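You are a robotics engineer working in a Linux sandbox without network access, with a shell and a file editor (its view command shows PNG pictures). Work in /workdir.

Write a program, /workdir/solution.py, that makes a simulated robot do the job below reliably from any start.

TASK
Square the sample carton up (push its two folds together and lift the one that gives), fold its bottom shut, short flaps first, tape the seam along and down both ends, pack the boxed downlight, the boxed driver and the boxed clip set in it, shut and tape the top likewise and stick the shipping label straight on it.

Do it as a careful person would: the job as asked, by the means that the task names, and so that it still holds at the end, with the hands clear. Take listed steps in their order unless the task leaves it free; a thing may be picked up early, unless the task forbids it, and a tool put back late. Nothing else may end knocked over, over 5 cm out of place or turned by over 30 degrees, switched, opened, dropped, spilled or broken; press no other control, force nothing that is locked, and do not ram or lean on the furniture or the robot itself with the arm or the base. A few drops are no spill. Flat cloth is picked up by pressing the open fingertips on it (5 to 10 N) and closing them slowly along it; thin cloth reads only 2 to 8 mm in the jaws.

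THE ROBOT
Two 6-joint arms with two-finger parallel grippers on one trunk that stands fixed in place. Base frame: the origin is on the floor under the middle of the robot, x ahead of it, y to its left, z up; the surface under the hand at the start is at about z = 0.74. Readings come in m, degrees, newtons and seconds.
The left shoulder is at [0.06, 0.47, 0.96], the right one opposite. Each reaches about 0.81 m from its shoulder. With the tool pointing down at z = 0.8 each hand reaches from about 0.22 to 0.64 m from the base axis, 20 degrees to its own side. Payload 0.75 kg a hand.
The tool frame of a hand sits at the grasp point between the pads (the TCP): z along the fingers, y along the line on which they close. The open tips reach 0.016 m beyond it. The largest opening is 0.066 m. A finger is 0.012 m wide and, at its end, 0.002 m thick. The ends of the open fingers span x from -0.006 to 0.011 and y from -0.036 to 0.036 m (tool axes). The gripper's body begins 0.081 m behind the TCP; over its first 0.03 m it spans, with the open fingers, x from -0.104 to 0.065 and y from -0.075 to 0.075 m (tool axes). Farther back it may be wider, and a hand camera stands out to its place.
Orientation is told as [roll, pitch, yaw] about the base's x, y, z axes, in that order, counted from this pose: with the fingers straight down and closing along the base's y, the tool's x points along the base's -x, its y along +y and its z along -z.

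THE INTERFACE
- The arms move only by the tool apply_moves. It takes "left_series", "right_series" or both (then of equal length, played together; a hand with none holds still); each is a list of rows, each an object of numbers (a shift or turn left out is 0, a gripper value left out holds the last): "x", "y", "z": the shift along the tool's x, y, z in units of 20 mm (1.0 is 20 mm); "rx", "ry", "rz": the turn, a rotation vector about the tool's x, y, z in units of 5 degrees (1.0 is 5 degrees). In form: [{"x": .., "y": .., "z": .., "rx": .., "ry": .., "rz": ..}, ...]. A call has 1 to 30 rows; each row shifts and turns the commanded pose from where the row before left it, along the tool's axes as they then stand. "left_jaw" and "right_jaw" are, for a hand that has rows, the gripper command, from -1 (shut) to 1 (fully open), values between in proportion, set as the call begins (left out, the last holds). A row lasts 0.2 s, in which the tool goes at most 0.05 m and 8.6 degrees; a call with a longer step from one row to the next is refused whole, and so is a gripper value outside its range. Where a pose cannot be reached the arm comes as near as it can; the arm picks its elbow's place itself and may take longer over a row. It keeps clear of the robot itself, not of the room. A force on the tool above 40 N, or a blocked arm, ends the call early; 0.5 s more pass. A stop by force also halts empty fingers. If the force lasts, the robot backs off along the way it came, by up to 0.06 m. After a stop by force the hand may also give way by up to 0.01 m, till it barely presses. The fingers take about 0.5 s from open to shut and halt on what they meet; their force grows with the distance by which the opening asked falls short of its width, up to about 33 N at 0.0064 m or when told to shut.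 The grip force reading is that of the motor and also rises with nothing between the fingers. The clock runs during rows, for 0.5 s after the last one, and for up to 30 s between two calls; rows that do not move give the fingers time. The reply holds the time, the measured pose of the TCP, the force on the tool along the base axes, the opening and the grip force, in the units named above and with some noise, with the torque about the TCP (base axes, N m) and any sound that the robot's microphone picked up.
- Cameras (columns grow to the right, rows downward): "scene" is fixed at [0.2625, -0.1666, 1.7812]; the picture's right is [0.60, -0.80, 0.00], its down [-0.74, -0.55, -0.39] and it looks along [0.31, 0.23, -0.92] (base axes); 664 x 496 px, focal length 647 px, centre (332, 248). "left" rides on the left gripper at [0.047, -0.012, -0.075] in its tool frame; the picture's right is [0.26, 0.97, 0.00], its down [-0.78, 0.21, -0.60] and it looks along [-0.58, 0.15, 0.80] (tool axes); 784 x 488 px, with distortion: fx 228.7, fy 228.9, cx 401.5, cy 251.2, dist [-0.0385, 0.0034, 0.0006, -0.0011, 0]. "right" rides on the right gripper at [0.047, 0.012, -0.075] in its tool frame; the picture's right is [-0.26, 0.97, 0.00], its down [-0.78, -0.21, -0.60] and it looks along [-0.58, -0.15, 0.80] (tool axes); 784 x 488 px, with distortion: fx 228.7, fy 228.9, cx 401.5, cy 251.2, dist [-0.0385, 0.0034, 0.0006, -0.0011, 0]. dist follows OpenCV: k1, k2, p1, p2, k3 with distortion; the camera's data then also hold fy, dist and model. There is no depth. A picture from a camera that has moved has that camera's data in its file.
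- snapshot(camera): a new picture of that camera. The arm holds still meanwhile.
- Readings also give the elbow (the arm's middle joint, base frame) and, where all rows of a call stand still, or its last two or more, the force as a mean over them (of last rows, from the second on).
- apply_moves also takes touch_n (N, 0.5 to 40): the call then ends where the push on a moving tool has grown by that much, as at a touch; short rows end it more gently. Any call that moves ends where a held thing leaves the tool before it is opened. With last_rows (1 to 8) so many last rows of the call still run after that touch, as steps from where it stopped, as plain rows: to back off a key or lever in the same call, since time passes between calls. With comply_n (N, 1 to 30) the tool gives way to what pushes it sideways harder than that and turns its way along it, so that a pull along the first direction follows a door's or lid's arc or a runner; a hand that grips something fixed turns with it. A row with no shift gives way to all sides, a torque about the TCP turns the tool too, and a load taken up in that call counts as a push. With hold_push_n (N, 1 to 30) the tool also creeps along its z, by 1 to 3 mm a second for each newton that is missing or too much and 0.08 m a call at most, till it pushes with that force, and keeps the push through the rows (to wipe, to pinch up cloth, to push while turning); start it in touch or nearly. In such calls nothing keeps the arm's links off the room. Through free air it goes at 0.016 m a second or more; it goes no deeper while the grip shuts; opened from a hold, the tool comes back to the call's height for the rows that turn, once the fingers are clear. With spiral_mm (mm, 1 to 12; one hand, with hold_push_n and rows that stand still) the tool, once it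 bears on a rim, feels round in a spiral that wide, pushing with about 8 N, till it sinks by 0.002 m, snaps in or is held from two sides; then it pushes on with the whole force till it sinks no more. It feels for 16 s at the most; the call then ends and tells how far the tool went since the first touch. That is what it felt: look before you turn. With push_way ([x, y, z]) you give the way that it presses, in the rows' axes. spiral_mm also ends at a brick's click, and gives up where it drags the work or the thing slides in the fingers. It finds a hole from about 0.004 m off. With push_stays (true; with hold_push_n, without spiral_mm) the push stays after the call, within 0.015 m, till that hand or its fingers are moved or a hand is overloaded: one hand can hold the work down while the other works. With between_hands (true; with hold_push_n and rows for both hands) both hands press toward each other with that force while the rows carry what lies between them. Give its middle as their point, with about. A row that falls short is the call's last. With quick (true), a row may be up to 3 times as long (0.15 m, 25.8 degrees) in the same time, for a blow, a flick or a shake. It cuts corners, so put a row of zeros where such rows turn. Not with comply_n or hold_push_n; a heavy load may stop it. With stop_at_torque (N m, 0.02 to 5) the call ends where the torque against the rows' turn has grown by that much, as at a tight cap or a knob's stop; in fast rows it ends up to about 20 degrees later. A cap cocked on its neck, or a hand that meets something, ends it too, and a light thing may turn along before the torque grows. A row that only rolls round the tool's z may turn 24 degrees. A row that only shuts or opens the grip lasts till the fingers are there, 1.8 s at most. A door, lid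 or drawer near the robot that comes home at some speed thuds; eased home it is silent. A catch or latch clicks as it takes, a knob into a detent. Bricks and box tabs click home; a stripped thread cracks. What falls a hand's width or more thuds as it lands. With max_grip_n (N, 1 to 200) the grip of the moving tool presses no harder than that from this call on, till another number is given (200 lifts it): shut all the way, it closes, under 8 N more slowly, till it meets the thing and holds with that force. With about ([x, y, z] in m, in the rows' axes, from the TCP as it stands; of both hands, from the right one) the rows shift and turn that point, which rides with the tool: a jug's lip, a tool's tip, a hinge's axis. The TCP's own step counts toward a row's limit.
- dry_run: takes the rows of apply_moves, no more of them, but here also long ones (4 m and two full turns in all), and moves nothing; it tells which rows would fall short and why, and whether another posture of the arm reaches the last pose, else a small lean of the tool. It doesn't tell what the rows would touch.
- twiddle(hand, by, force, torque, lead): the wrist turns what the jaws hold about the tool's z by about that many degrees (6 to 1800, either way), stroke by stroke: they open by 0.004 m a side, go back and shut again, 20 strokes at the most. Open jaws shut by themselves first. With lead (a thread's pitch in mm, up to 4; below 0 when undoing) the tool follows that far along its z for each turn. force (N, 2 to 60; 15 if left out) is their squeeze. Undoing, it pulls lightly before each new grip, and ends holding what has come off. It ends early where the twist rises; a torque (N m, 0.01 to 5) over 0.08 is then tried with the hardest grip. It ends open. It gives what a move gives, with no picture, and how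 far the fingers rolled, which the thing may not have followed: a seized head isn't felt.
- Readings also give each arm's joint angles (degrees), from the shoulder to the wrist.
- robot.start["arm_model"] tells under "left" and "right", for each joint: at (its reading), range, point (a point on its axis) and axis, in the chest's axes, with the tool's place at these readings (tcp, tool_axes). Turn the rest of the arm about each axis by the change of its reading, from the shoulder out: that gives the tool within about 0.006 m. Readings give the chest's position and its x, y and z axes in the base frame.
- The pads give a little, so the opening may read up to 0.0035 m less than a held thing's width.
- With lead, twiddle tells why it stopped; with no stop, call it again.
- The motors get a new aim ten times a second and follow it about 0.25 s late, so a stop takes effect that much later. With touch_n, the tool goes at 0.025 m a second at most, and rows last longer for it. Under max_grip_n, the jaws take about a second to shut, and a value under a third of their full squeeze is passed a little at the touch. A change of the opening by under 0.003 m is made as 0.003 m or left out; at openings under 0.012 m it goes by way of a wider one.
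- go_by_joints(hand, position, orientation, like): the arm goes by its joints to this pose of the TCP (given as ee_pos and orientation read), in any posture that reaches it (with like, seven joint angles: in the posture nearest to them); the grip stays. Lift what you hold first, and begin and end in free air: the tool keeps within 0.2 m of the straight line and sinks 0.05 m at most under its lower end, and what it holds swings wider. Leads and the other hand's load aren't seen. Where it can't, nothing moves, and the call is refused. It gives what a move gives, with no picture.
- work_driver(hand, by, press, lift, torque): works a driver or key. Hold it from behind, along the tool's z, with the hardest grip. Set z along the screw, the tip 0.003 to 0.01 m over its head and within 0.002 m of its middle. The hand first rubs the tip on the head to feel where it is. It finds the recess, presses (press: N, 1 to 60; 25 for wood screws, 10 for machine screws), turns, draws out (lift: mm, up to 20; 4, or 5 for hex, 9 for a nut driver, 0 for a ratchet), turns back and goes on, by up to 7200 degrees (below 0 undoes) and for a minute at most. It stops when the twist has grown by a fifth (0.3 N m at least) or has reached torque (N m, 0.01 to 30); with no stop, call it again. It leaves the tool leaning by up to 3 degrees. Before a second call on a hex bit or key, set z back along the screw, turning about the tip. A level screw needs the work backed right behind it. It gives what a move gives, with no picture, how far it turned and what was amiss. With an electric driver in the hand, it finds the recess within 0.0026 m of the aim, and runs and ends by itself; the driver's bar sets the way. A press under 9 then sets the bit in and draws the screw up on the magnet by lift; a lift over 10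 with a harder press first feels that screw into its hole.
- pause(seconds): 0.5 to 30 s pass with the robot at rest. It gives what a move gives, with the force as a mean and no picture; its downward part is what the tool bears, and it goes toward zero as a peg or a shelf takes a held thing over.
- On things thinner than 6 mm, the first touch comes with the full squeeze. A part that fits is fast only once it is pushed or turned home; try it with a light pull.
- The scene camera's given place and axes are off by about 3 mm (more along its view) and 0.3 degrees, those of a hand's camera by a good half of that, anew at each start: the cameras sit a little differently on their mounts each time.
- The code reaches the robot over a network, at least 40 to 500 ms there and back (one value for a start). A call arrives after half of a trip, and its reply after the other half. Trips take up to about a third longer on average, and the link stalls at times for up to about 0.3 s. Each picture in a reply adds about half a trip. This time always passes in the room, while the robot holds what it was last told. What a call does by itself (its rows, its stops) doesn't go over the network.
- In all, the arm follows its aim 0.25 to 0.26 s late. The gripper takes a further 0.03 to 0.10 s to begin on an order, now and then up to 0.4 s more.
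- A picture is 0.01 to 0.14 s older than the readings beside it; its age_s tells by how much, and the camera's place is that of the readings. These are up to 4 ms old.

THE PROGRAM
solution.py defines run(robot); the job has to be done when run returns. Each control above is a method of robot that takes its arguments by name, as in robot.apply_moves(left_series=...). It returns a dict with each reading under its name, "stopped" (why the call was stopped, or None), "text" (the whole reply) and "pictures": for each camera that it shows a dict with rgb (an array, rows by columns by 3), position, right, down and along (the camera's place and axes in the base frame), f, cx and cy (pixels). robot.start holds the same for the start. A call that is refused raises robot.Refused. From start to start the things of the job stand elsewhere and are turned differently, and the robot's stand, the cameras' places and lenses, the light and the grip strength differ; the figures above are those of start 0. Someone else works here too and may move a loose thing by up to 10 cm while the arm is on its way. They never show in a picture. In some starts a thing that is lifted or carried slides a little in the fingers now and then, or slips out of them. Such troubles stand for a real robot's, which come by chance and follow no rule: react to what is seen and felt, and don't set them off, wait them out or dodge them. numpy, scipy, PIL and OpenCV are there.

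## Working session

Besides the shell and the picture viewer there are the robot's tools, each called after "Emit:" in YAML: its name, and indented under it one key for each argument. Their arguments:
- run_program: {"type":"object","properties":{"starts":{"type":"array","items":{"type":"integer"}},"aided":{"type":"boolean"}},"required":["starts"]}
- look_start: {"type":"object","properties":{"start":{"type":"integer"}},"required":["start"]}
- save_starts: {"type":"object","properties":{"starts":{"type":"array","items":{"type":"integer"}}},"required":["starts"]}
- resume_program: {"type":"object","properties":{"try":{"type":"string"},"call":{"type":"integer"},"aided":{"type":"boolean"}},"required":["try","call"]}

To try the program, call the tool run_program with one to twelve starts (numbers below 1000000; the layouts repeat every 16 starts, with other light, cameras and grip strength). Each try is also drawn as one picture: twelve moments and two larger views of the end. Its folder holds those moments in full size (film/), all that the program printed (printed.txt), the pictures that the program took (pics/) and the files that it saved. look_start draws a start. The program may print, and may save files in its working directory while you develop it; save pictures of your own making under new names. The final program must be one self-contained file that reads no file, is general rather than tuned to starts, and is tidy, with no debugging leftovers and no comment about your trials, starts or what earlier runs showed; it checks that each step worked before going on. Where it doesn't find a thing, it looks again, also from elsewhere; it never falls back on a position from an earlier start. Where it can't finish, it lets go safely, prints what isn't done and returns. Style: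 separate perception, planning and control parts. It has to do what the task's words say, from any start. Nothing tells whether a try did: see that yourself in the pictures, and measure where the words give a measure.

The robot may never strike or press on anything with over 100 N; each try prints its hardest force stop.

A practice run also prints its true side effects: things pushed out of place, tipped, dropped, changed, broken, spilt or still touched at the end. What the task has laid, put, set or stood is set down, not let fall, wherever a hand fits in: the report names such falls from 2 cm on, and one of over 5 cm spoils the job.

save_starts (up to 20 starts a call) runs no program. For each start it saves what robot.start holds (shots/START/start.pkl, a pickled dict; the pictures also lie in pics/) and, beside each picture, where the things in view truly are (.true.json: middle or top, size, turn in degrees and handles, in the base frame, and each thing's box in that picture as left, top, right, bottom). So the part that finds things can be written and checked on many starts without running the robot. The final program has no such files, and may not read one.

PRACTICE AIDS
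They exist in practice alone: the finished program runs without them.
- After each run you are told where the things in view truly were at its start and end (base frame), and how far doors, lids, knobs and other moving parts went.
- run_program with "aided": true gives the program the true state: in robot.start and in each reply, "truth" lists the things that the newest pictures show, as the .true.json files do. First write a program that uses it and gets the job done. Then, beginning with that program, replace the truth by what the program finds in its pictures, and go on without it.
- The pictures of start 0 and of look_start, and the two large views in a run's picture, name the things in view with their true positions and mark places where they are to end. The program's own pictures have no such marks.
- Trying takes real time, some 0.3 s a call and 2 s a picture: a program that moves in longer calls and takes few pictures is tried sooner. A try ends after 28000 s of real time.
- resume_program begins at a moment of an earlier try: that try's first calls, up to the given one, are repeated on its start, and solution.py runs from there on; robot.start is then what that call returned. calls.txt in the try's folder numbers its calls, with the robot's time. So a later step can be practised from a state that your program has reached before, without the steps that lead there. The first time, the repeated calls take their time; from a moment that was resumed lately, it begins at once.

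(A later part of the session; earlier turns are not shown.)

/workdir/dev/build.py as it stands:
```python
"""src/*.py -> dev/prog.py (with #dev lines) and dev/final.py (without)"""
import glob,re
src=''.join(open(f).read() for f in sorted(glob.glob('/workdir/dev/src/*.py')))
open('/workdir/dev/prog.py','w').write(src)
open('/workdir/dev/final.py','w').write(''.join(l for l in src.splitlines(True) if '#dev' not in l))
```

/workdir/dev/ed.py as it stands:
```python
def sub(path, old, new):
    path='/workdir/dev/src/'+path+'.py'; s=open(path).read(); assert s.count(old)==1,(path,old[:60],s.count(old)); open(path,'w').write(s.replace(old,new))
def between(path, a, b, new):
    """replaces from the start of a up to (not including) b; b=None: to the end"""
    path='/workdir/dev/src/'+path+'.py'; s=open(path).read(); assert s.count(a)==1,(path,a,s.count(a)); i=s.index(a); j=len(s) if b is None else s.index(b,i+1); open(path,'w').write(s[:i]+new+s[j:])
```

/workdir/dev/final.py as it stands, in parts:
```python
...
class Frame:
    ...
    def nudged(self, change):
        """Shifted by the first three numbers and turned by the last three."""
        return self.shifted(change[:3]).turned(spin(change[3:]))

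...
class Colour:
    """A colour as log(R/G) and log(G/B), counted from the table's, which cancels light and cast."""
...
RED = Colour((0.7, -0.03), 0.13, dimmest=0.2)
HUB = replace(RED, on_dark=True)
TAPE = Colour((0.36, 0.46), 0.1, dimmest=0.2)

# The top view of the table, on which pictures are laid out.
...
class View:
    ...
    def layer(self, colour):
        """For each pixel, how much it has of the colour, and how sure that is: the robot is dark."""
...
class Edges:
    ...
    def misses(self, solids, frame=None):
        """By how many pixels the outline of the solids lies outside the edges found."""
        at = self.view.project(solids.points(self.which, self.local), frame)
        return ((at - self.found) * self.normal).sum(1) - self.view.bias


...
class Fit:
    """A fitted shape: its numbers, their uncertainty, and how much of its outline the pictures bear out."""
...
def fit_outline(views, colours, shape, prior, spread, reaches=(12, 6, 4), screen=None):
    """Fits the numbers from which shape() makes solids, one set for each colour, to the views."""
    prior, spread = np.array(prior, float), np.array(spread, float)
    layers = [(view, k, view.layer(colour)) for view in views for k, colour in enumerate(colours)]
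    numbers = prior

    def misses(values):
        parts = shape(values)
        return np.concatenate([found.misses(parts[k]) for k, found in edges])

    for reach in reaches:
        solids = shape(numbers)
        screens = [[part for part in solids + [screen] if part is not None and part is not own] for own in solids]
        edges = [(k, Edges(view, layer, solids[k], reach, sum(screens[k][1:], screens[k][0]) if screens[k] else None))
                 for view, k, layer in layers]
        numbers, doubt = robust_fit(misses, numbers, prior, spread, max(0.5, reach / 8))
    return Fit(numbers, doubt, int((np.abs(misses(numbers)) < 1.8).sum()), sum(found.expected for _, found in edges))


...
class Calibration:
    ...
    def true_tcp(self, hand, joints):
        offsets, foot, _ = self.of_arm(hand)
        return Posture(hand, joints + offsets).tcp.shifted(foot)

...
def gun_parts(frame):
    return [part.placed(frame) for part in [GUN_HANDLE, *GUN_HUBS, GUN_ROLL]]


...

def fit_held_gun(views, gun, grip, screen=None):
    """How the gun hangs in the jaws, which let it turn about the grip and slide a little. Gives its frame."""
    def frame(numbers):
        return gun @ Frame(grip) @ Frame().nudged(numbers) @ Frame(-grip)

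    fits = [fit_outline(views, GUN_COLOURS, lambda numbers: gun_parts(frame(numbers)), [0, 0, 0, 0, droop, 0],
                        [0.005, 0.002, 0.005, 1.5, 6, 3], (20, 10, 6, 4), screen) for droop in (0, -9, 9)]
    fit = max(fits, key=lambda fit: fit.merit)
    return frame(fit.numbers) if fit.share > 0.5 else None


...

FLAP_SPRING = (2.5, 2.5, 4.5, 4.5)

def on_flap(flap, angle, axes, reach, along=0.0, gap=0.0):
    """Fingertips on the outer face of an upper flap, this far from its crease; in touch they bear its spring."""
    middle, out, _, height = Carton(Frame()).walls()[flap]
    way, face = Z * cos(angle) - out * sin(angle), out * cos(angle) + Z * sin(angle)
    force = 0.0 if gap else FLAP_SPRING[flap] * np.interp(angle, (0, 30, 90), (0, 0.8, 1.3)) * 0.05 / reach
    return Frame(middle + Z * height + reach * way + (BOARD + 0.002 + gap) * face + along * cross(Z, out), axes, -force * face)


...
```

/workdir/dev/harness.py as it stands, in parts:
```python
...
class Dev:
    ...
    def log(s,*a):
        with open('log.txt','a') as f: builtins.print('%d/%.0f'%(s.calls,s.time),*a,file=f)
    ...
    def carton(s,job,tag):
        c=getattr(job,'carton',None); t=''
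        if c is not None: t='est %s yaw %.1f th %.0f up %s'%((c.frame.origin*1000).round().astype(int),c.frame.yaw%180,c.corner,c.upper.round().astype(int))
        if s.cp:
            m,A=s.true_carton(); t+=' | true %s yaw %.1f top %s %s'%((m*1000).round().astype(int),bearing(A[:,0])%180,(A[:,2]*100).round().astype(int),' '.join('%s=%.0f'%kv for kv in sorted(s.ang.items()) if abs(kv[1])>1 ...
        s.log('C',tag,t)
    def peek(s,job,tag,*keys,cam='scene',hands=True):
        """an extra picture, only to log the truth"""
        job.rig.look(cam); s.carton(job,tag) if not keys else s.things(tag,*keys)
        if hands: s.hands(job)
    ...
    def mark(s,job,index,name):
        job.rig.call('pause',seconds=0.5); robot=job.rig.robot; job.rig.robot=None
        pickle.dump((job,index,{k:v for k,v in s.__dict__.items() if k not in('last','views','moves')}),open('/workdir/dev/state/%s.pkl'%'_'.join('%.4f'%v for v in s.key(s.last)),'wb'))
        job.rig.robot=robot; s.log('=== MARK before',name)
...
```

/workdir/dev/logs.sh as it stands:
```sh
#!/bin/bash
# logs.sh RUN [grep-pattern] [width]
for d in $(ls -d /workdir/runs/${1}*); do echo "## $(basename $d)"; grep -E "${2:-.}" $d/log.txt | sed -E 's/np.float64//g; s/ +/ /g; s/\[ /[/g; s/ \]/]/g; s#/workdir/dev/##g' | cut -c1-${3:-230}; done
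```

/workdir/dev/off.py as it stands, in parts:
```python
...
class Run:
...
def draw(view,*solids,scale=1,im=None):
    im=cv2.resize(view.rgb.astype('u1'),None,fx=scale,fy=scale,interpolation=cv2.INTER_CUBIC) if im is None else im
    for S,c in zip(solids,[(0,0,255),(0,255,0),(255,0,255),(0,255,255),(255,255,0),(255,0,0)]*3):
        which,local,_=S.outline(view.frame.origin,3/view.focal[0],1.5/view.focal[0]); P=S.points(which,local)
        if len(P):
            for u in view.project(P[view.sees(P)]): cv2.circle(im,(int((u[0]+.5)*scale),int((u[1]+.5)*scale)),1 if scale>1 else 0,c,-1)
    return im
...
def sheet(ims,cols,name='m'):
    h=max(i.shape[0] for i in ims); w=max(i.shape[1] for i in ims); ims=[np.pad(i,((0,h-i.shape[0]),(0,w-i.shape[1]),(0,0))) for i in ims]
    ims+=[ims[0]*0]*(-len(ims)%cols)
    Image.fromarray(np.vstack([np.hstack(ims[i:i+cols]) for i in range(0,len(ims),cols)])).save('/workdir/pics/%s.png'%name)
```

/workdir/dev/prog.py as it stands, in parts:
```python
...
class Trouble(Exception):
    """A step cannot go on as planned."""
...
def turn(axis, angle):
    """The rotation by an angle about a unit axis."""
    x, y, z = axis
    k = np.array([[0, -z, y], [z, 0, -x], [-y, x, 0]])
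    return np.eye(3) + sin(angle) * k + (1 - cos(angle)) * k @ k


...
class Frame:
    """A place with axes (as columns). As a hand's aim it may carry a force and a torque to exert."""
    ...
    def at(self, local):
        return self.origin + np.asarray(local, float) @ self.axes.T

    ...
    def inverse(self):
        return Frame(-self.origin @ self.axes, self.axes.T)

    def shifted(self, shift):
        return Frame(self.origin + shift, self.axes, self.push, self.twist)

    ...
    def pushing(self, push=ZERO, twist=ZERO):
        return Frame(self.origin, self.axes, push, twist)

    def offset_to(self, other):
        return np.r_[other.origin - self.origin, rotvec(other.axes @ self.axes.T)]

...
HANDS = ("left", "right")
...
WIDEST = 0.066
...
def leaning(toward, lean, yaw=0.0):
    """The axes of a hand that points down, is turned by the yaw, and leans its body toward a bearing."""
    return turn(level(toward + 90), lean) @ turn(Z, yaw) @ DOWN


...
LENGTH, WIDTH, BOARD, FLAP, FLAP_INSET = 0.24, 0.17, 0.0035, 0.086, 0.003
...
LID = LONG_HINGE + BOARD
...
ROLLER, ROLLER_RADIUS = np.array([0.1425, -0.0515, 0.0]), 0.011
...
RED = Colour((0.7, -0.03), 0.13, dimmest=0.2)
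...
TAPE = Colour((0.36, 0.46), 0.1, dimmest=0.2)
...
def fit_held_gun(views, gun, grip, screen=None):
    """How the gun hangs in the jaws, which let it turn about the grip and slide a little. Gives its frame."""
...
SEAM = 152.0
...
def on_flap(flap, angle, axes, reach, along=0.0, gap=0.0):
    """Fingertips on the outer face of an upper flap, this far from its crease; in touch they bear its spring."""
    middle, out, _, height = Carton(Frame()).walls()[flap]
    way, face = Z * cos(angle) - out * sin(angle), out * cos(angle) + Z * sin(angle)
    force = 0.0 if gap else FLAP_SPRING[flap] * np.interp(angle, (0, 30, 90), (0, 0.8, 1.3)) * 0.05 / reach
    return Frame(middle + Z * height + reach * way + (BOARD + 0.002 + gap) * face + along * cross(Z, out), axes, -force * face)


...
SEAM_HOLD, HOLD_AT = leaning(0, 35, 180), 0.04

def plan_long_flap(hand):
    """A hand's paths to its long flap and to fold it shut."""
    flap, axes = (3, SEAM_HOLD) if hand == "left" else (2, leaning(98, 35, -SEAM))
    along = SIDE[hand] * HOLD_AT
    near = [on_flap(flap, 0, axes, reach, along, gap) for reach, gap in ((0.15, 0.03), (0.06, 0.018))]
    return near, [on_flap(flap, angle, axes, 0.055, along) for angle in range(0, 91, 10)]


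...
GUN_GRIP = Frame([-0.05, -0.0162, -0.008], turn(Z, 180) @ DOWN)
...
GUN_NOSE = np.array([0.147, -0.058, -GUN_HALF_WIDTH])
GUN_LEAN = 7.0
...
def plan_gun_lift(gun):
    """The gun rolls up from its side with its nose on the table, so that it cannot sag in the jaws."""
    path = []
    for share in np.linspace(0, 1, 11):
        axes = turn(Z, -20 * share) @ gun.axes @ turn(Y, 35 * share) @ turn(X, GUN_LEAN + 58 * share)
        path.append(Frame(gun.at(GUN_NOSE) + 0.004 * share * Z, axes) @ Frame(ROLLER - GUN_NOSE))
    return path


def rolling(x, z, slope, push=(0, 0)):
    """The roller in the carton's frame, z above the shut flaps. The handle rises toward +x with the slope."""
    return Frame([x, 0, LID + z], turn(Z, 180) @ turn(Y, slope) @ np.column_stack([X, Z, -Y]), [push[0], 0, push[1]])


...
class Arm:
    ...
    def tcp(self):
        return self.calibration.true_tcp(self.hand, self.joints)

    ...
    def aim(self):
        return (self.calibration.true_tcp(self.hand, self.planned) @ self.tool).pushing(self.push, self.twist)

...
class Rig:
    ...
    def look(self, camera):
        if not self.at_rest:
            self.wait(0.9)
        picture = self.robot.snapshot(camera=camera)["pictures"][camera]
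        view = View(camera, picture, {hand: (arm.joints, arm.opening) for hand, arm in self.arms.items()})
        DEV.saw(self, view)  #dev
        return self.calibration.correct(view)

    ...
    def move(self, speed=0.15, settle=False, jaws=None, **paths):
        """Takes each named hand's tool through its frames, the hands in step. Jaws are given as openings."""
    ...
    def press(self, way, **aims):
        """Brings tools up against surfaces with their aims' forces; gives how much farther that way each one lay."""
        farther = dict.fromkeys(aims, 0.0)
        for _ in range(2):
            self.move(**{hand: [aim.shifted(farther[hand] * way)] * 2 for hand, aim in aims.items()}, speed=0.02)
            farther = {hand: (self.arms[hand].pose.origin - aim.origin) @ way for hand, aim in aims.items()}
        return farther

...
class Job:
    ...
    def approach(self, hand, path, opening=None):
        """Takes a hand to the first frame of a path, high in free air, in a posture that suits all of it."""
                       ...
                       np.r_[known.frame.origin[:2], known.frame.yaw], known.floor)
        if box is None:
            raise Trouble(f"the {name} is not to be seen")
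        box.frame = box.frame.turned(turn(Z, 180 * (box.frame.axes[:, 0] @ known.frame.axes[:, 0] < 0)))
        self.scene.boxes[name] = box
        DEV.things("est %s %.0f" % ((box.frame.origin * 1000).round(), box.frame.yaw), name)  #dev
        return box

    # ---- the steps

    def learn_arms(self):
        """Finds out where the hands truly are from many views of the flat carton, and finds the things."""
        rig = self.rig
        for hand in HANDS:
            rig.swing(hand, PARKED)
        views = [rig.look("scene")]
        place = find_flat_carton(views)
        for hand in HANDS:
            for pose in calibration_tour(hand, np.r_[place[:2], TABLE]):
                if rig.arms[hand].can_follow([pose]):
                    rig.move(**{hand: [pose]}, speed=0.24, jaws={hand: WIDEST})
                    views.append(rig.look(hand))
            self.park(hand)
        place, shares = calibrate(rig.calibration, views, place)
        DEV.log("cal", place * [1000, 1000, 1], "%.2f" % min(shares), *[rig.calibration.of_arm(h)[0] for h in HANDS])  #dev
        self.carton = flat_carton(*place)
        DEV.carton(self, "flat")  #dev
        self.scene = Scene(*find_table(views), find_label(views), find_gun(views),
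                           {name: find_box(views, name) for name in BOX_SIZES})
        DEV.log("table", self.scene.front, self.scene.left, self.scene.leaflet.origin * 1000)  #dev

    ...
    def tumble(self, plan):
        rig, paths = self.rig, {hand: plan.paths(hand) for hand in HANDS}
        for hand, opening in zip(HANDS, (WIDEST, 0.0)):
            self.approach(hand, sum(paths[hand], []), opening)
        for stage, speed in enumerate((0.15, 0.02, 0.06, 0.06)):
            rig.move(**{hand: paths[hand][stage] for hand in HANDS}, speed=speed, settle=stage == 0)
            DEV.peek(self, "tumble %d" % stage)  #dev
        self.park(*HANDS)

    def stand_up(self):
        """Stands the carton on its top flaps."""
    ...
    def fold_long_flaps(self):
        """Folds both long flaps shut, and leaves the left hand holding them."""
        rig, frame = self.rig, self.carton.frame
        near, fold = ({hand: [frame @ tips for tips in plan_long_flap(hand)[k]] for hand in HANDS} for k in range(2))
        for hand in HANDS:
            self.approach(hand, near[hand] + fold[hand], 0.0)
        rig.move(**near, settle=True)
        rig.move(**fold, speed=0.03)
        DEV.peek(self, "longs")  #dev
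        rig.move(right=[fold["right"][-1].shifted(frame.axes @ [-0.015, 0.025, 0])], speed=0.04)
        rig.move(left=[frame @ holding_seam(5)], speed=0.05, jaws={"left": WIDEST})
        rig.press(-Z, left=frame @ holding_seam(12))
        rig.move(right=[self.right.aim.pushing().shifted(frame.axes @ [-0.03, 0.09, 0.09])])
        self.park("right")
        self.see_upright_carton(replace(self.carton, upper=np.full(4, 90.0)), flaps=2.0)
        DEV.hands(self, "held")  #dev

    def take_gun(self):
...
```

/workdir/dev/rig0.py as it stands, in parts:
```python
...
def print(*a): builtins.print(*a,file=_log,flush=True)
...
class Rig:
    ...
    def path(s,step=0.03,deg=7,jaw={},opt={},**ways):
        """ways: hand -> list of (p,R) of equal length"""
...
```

View /workdir/pics/m.png

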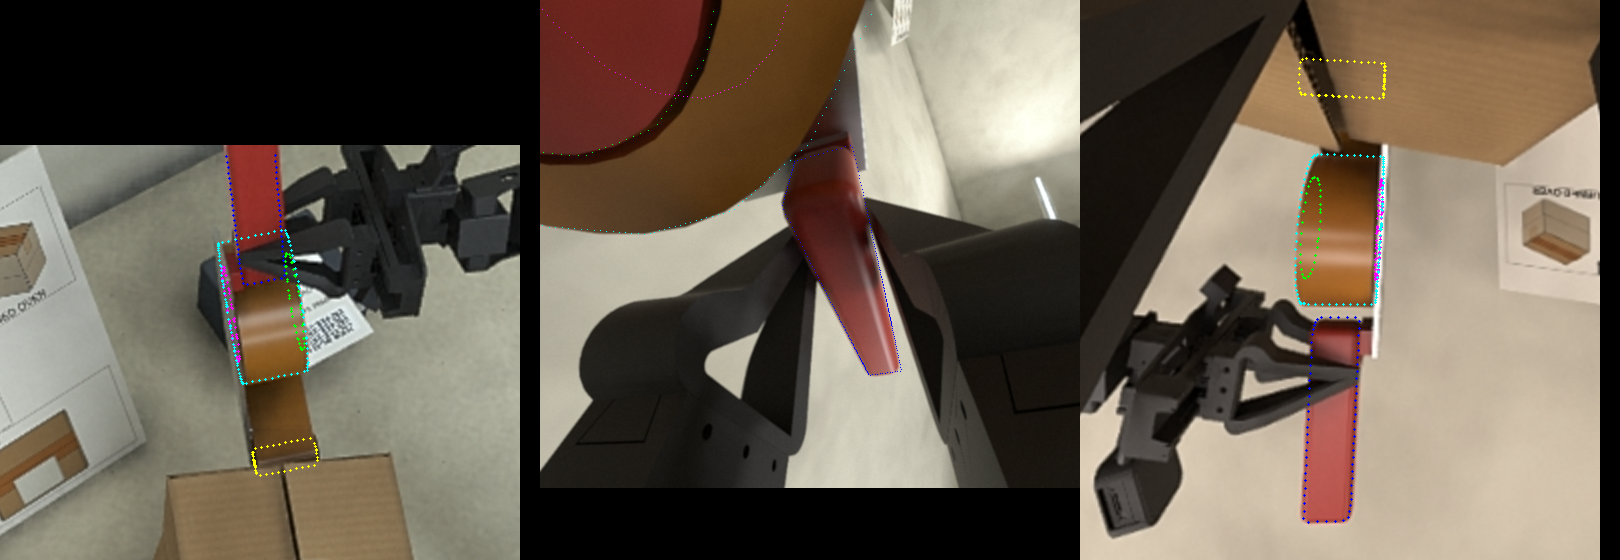

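```bash
cd /workdir && cat > /tmp/e.py <<'EOF'
from ed import *
between('46_plan_flaps','def plan_long_flap(hand):',None,'''def on_long_flap(hand, angle, gap=0.0):
    """A hand on its long flap. The left one is open and pushes with its outer finger, so that the other
    finger passes over the flap's edge and ends on the right hand's flap."""
    if hand == "right":
        return on_flap(2, angle, leaning(98, 35, -SEAM), (WIDTH - WIDEST) / 2, 0.028 - HOLD_AT, gap)
    axes = turn(X, np.interp(angle, (40, 90), (45, 0))) @ SEAM_HOLD
    finger = on_flap(3, angle, axes, (WIDTH - WIDEST) / 2, HOLD_AT, gap)
    return (finger @ Frame(-WIDEST / 2 * Y)).pushing(finger.push)


def plan_long_flap(hand):
    """A hand's paths to its long flap and to fold it shut."""
    near = [on_long_flap(hand, 0, 0.03).shifted(0.09 * Z), on_long_flap(hand, 0, 0.015)]
    return near, [on_long_flap(hand, angle) for angle in range(0, 91, 10)]


def holding_seam(force):
    """The open left fingertips on both shut flaps."""
    return Frame([HOLD_AT, 0, LID + 0.003], SEAM_HOLD, -force * Z)
''')
between('60_job','''        for hand in HANDS:
            self.approach(hand, near[hand] + fold[hand], 0.0)
        rig.move(**near, settle=True)
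        rig.move(**fold, speed=0.03)''','        rig.move(right=[self.right.aim.pushing()','''        for hand, opening in zip(HANDS, (WIDEST, 0.0)):
            self.approach(hand, near[hand] + fold[hand], opening)
        rig.move(**near, settle=True)
        for a, b in ((0, 3), (3, 5), (5, 7), (7, 9), (9, 10)):
            rig.move(**{hand: fold[hand][a:b] for hand in HANDS}, speed=0.03)
            DEV.peek(self, "longs")  #dev
        rig.press(-Z, left=frame @ holding_seam(13))
''')
sub('47_plan_tape','''    for share in np.linspace(0, 1, 11):
        axes = turn(Z, -20 * share) @ gun.axes @ turn(Y, 35 * share) @ turn(X, GUN_LEAN + 58 * share)
        path.append(Frame(gun.at(GUN_NOSE) + 0.004 * share * Z, axes) @ Frame(ROLLER - GUN_NOSE))''','''    for share in np.linspace(0, 1, 11):
        axes = turn(Z, -20 * share) @ gun.axes @ turn(Y, 35 * share) @ turn(X, GUN_LEAN + 58 * share)
        path.append(Frame(gun.at(GUN_NOSE) + min(0.012, 0.05 * share) * Z, axes) @ Frame(ROLLER - GUN_NOSE))''')
sub('60_job','''    # ---- the steps
''','''    def see_held_gun(self):
        """Looks how the gun hangs in the hand, and makes its roller the tool."""
        arm = self.right
        view = self.rig.look("right")
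        gun = fit_held_gun([view], arm.pose @ Frame(-ROLLER), GUN_GRIP.origin)
        if gun is None:
            raise Trouble("the tape gun is not to be seen in the hand")
        arm.tool = arm.tcp.inverse() @ gun @ Frame(ROLLER)
        DEV.log("   in hand", Frame().offset_to(GUN_GRIP @ arm.tool @ Frame(GUN_GRIP.origin - ROLLER).shifted(0) ) * [1e3, 1e3, 1e3, 1, 1, 1] - np.r_[GUN_GRIP.origin * 1e3, 0, 0, 0], DEV.fit.matched, DEV.fit.expected)  #dev

    # ---- the steps
''')
EOF
./py /tmp/e.py && python3 dev/build.py && ./py dev/dry.py 0,5,11 shut_bottom 2>&1 | cut -c1-260; cat > solution.py <<'EOF'
import sys; sys.path.insert(0,'/workdir/dev')
import harness
from prog import *
def f(job,dev,mark):
    rig=job.rig; F=job.carton.frame
    job.take_gun(); job.see_held_gun()
    W=LENGTH/2+BOARD+ROLLER_RADIUS
    rig.move(right=[F@rolling(-W-0.04,0.02,100),F@rolling(-W-0.015,-0.05,100)]); job.see_held_gun()
    rig.move(right=[F@rolling(-W-0.01,-0.05,100)],settle=True)
    dev.gun(job,'ready'); mark('ready')
    for k,force in enumerate((1,1.5,2,2.5,3,3,3.5,3.5,4,4)):
        rig.move(right=[F@rolling(-W,-0.05+0.012*(k%2),100,(force,0))],speed=0.02); job.see_held_gun(); dev.gun(job,'w%.1f'%force)
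def run(robot): harness.run(robot,extra=f)
EOF
```

```text
0 work [418. -40.] l:dow l:dri l:cli 366s/6s 
    shut_bottom: hands -0 (press:1532)
5 work [385. -20.] l:dow 333s/5s 
    shut_bottom: hands -0 (press:1532)
11 work [385. -40.] l:cli 329s/5s 
    shut_bottom: hands -0 (press:1532)
```

Emit:
resume_program:
  try: "061_start11"
  call: 176
  aided: true

```text
start 11: the program ran to its end; ended at 583 s after 78 calls; force stops 0; side effects: order back bottom is still touched; order front bottom is still touched; order gun is still touched; picture: runs/064_start11/film.png
truly, at the start (base frame, m): sample carton middle [0.378, 0.009, 0.742], turned -102.0 degrees; boxed downlight middle [0.495, 0.324, 0.761], turned -60.0 degrees; sample carton inside top [0.334, 0.018, 0.828], turned -102.0 degrees; boxed driver middle [0.305, 0.422, 0.756], turned 6.0 degrees; boxed clip set middle [0.321, 0.292, 0.755], turned -37.0 degrees; shipping label middle [0.66, -0.255, 0.815], turned -91.0 degrees; sample carton back wall middle [0.343, -0.158, 0.752], turned to 178.0 degrees (shut 90.0, open 0.0); sample carton back bottom flap middle [0.251, -0.138, 0.752], turned to 0.0 degrees (shut 90.0, open 0.0); sample carton left wall middle [0.385, 0.043, 0.749], turned to 2.0 degrees (shut 90.0, open 0.0); sample carton back top flap middle [0.434, -0.177, 0.752], turned to 0.0 degrees (shut 90.0, open 0.0); sample carton front bottom flap middle [0.286, 0.028, 0.742], turned to 0.0 degrees (shut 90.0, open 0.0); sample carton left bottom flap middle [0.297, 0.062, 0.749], turned to 0.0 degrees (shut 90.0, open 0.0); sample carton front top flap middle [0.469, -0.011, 0.742], turned to 0.0 degrees (shut 90.0, open 0.0); sample carton left top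 flap middle [0.473, 0.024, 0.749], turned to 0.0 degrees (shut 90.0, open 0.0); leaflet middle [0.727, 0.136, 0.873], turned -86.0 degrees; red tape gun middle [0.428, -0.428, 0.769], turned -16.0 degrees
truly, at the end (base frame, m): sample carton middle [0.347, -0.117, 0.876], turned -28.0 degrees; boxed downlight middle [0.495, 0.324, 0.761], turned -60.0 degrees; sample carton inside top [0.387, -0.04, 0.921], turned -28.0 degrees; boxed driver middle [0.305, 0.422, 0.756], turned 6.0 degrees; boxed clip set middle [0.318, 0.339, 0.755], turned 0.0 degrees; shipping label middle [0.66, -0.255, 0.815], turned -91.0 degrees; sample carton left bottom flap middle [0.319, -0.005, 0.92], turned to 93.6 degrees (shut 90.0, open 0.0); sample carton back bottom flap middle [0.412, -0.004, 0.927], turned to 90.4 degrees (shut 90.0, open 0.0); sample carton front bottom flap middle [0.367, -0.079, 0.927], turned to 90.3 degrees (shut 90.0, open 0.0); red tape gun middle [0.491, -0.467, 1.026], turned -24.0 degrees; sample carton left wall middle [0.282, 0.016, 0.876], turned to 88.4 degrees (shut 90.0, open 0.0); sample carton back wall middle [0.432, 0.035, 0.876], turned to 91.6 degrees (shut 90.0, open 0.0); sample carton right bottom flap middle [0.46, -0.077, 0.92], turned to 94.2 degrees (shut 90.0, open 0.0); sample carton left top flap middle [0.282, 0.016, 0.786], turned to -0.0 degrees (shut 90.0, open 0.0); sample carton right wall middle [0.497, -0.098, 0.876], turned to 88.4 degrees (shut 90.0, open 0.0); sample carton back top flap middle [0.432, 0.035, 0.783], turned to -0.8 degrees (shut 90.0, open 0.0)
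truly, parts that move: sample carton back wall turns from 90 (shut) to 0 (open) degrees: 178 at the start, 88.7 to 178 on the way, 91.6 at the end; sample carton back bottom flap turns from 90 (shut) to 0 (open) degrees: 0 at the start, 0 to 90.4 on the way, 90.4 at the end; sample carton left wall turns from 90 (shut) to 0 (open) degrees: 2 at the start, 2 to 91.3 on the way, 88.4 at the end; sample carton back top flap turns from 90 (shut) to 0 (open) degrees: 0 at the start, -1.6 to 1.2 on the way, -0.8 at the end; sample carton front bottom flap turns from 90 (shut) to 0 (open) degrees: 0 at the start, -0.5 to 90.4 on the way, 90.3 at the end; sample carton left bottom flap turns from 90 (shut) to 0 (open) degrees: 0 at the start, 0 to 153.5 on the way, 93.6 at the end; sample carton front top flap turns from 90 (shut) to 0 (open) degrees: 0 at the start, -0.4 to 1.5 on the way, 1.5 at the end; sample carton left top flap turns from 90 (shut) to 0 (open) degrees: 0 at the start, 0 to 0 on the way, -0 at the end
```

```bash
cd /workdir && dev/logs.sh 064 . 190 | tail -n +8 | sed -E 's/est \[389[^|]*\| //; s/ q \[[^]]*\]//g'
```

```text
208/513 C seen 147/158 doubt [0.3 0.3 0.1 0.3] est [391 -38 876] yaw 150.9 th 91 up [99 99 -1 1] | true [387 -42 876] yaw 151.1 top [0 0 -100] bt=-2 lb=94 rb=94 th=88
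217/530 C longs est [391 -38 876] yaw 150.9 th 91 up [99 99 -1 1] | true [393 -40 876] yaw 151.2 top [0 0 -100] bb=11 fb=14 lb=94 rb=94 th=88
217/530 l [391 33 1002] miss [12 9 1 0 0 1] F [-1 10 2] op 66 | r [348 -100 978] miss [3 -5 0 -1 0 0] F [-6 -10 0] op 0 |
220/533 C longs est [391 -38 876] yaw 150.9 th 91 up [99 99 -1 1] | true [395 -42 876] yaw 151.9 top [0 0 -100] bb=25 fb=35 lb=94 rb=94 th=88
220/533 l [390 22 997] miss [19 12 4 0 -1 2] F [1 10 5] op 66 | r [355 -85 970] miss [2 -4 0 -1 0 0] F [-6 -10 3] op 0 |
223/537 C longs est [391 -38 876] yaw 150.9 th 91 up [99 99 -1 1] | true [396 -41 876] yaw 152.0 top [0 0 -100] bb=50 fb=56 lb=94 rb=94 th=88
223/537 l [379 1 979] miss [17 9 6 0 -1 2] F [3 5 6] op 66 | r [361 -73 957] miss [1 -3 0 0 0 -1] F [-5 -9 4] op 0 |
226/540 C longs est [391 -38 876] yaw 150.9 th 91 up [99 99 -1 1] | true [395 -39 876] yaw 152.1 top [0 0 -100] bb=76 fb=77 lb=94 rb=94 th=88
226/540 l [371 -10 951] miss [15 7 5 0 -1 1] F [3 5 5] op 66 | r [365 -65 942] miss [2 -2 1 0 0 0] F [0 -2 7] op 0 |
229/543 C longs est [391 -38 876] yaw 150.9 th 91 up [99 99 -1 1] | true [395 -39 876] yaw 152.2 top [0 0 -100] bb=88 fb=90 lb=94 rb=94 th=88
229/543 l [370 -12 937] miss [14 7 4 0 -1 1] F [1 3 6] op 66 | r [365 -63 933] miss [1 -2 0 0 0 0] F [0 -1 7] op 0 |
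236/553 C seen 79/80 doubt [0.4 0.3 0.2 0.4] est [394 -37 876] yaw 152.1 th 91 up [90 90 90 90] | true [390 -41 876] yaw 152.2 top [0 0 -100] bb=90 fb=90 lb=94 rb=94 th=88
236/553 held l [364 -14 935] miss [8 5 1 0 0 1] F [3 1 7] op 66 |
237/554 === MARK before end
242/562 T est [434. -426. 769.] -16 red tape gun [428 -428 769] yaw -16.0 tilt 0
251/579 G rolled true [-367 342 -172] est [-378 375 -161] aim [-378 375 -161] turn [-1.9 10.5 -1.3] F [-1 0 -3] tw 0.35 op 22.0 box [390 -41 876] 152
254/582 EXC File "harness.py", line 87, in run
 if extra: extra(job,dev,lambda name:dev.mark(job,index,name))
 ~~~~~^^^^^^^^^^^^^^^^^^^^^^^^^^^^^^^^^^^^^^^^^^^^^^
 File "solution.py", line 6, in f
 job.take_gun(); job.see_held_gun()
 ~~~~~~~~~~~~~~~~^^
 File "prog.py", line 1659, in see_held_gun
 raise Trouble("the tape gun is not to be seen in the hand")
prog.Trouble: the tape gun is not to be seen in the hand
254/582 END real 106 s
```

```bash
cd /workdir && cat > /tmp/v.py <<'EOF'
from off import *
class D: pass
prog.DEV=D()
r=Run('064'); ims=[]
v=r.view(len(r.meta)-1)
G=r.cal.true_tcp('right',v.arms['right'][0])@GUN_GRIP.inverse()
g=fit_held_gun([v],G,GUN_GRIP.origin); f=prog.DEV.fit
print(f.numbers*[1e3,1e3,1e3,1,1,1],f.matched,f.expected,v.level,v.tint)
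g=G@Frame(GUN_GRIP.origin)@Frame().nudged(f.numbers)@Frame(-GUN_GRIP.origin)
ims=[draw(v,*gun_parts(g))[:,100:640]]
lay=[v.layer(c) for c in (RED,TAPE)]
ims.append((np.dstack([lay[0][0],lay[1][0],lay[0][1]*0.5])*255).astype('u1')[:,100:640])
sheet(ims,2)
EOF
./py /tmp/v.py
```

```text
[-1.3  2.7 -3.5 -3.5  9.8 -1.4] 40 99 157.1397705078125 [0.  0.2]
```

View /workdir/pics/m.png

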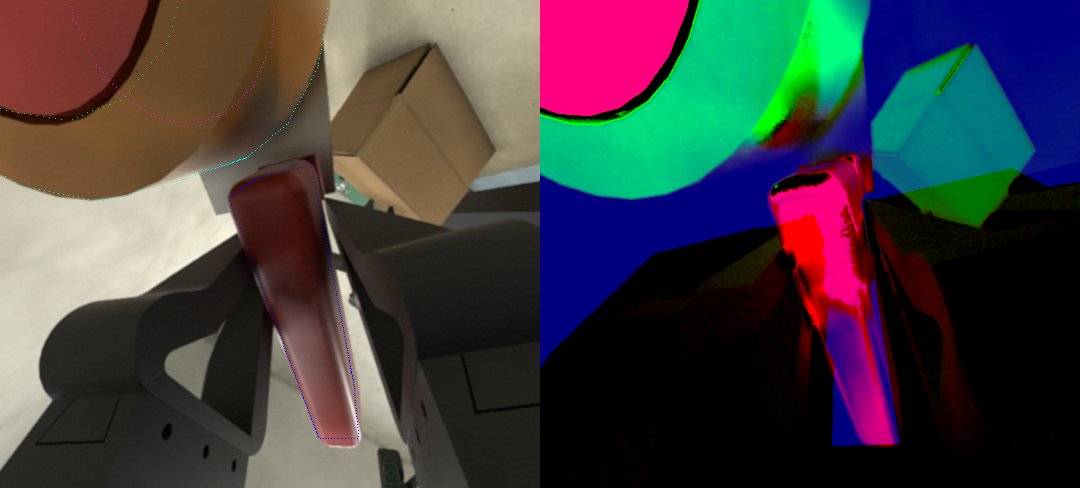

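```bash
cd /workdir && cat > /tmp/e.py <<'EOF'
from ed import *
sub('30_perception','''    return Fit(numbers, doubt, int((np.abs(misses(numbers)) < 1.8).sum()), sum(found.expected for _, found in edges))''',
'''    matched = int((np.abs(misses(numbers)) < 0.45 * reaches[-1]).sum())
    return Fit(numbers, doubt, matched, sum(found.expected for _, found in edges))''')
between('30_perception','def fit_held_gun(',None,'''def fit_held_gun(view, gun, grip):
    """How the gun hangs in the jaws, which let it turn about the grip and slide a little; or None."""
    def frame(numbers):
        return gun @ Frame(grip) @ Frame().nudged(numbers) @ Frame(-grip)

    view.clear[:] = 1
    fits = [fit_outline([view], [GLOSSY_RED, HUB, HUB, TAPE], lambda numbers: gun_parts(frame(numbers)),
                        [0, 0, 0, 0, droop, 0], [0.005, 0.0007, 0.005, 0.7, 6, 4], (30, 16, 8, 7)) for droop in (0, -9, 9)]
    fit = max(fits, key=lambda fit: fit.merit)
    DEV.fit = fit  #dev
    return frame(fit.numbers) if fit.share > 0.45 else None
''')
sub('30_perception','HUB = replace(RED, on_dark=True)\n','HUB = replace(RED, on_dark=True)\nGLOSSY_RED = Colour((0.26, -0.03), 0.07, strongest=9.0, dimmest=0.22, on_dark=True)\n')
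sub('60_job','fit_held_gun([view], arm','fit_held_gun(view, arm')
sub('46_plan_flaps','FLAP_SPRING = (2.5, 2.5, 4.5, 4.5)','FLAP_SPRING = (0.2, 0.2, 0.4, 0.4)')
sub('46_plan_flaps','np.interp(angle, (0, 30, 90), (0, 0.8, 1.3)) * 0.05 / reach','np.interp(angle, (0, 10, 50, 90), (0.2, 1, 1, 0.8)) / reach')
sub('46_plan_flaps','0.028 - HOLD_AT','0.033 - HOLD_AT')
EOF
./py /tmp/e.py && python3 dev/build.py; cat > /tmp/v.py <<'EOF'
from off import *
class D: pass
prog.DEV=D(); ims=[]
for run,idx in (('064',(-1,)),('062',(-2,)),):
  r=Run(run)
  for i in idx:
    v=r.view(len(r.meta)+i)
    G=r.cal.true_tcp('right',v.arms['right'][0])@GUN_GRIP.inverse()
    g=fit_held_gun(v,G,GUN_GRIP.origin); f=prog.DEV.fit
    print(f.numbers*[1e3,1e3,1e3,1,1,1],f.doubt*[1e3,1e3,1e3,1,1,1],f.matched,f.expected,v.level,v.tint)
    g=G@Frame(GUN_GRIP.origin)@Frame().nudged(f.numbers)@Frame(-GUN_GRIP.origin)
    t={x['name']:x for m in r.meta for x in m['truth']}['red tape gun']; print(1000*(g.origin-t['centre']),1000*(g.at([-.094,-.017,0])-t['handles'][0]))
    ims+=[draw(v,*gun_parts(g))[:,100:520]]
    lay=[v.layer(c) for c in (GLOSSY_RED,TAPE)]
    ims.append((np.dstack([lay[0][0],lay[1][0],lay[0][1]*0.5])*255).astype('u1')[:,100:520])
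sheet(ims,4)
EOF
./py /tmp/v.py
```

```text
[ 4.   0.2  6.8  0.3  6.1 -2.7] [0.2 0.2 0.4 0.4 0.3 0.2] 91 205 157.1397705078125 [0.  0.2]
[  2.1 -11.8  -2.3] [ 4.9 -3.1 -1.8]
[ 4.  -0.5 -7.5 -0.  -6.4  0.3] [0.2 0.2 0.3 0.3 0.2 0.1] 131 149 144.230712890625 [0.  0.2]
[ 6.6  0.8 -0.6] [6.6 0.6 0. ]
```

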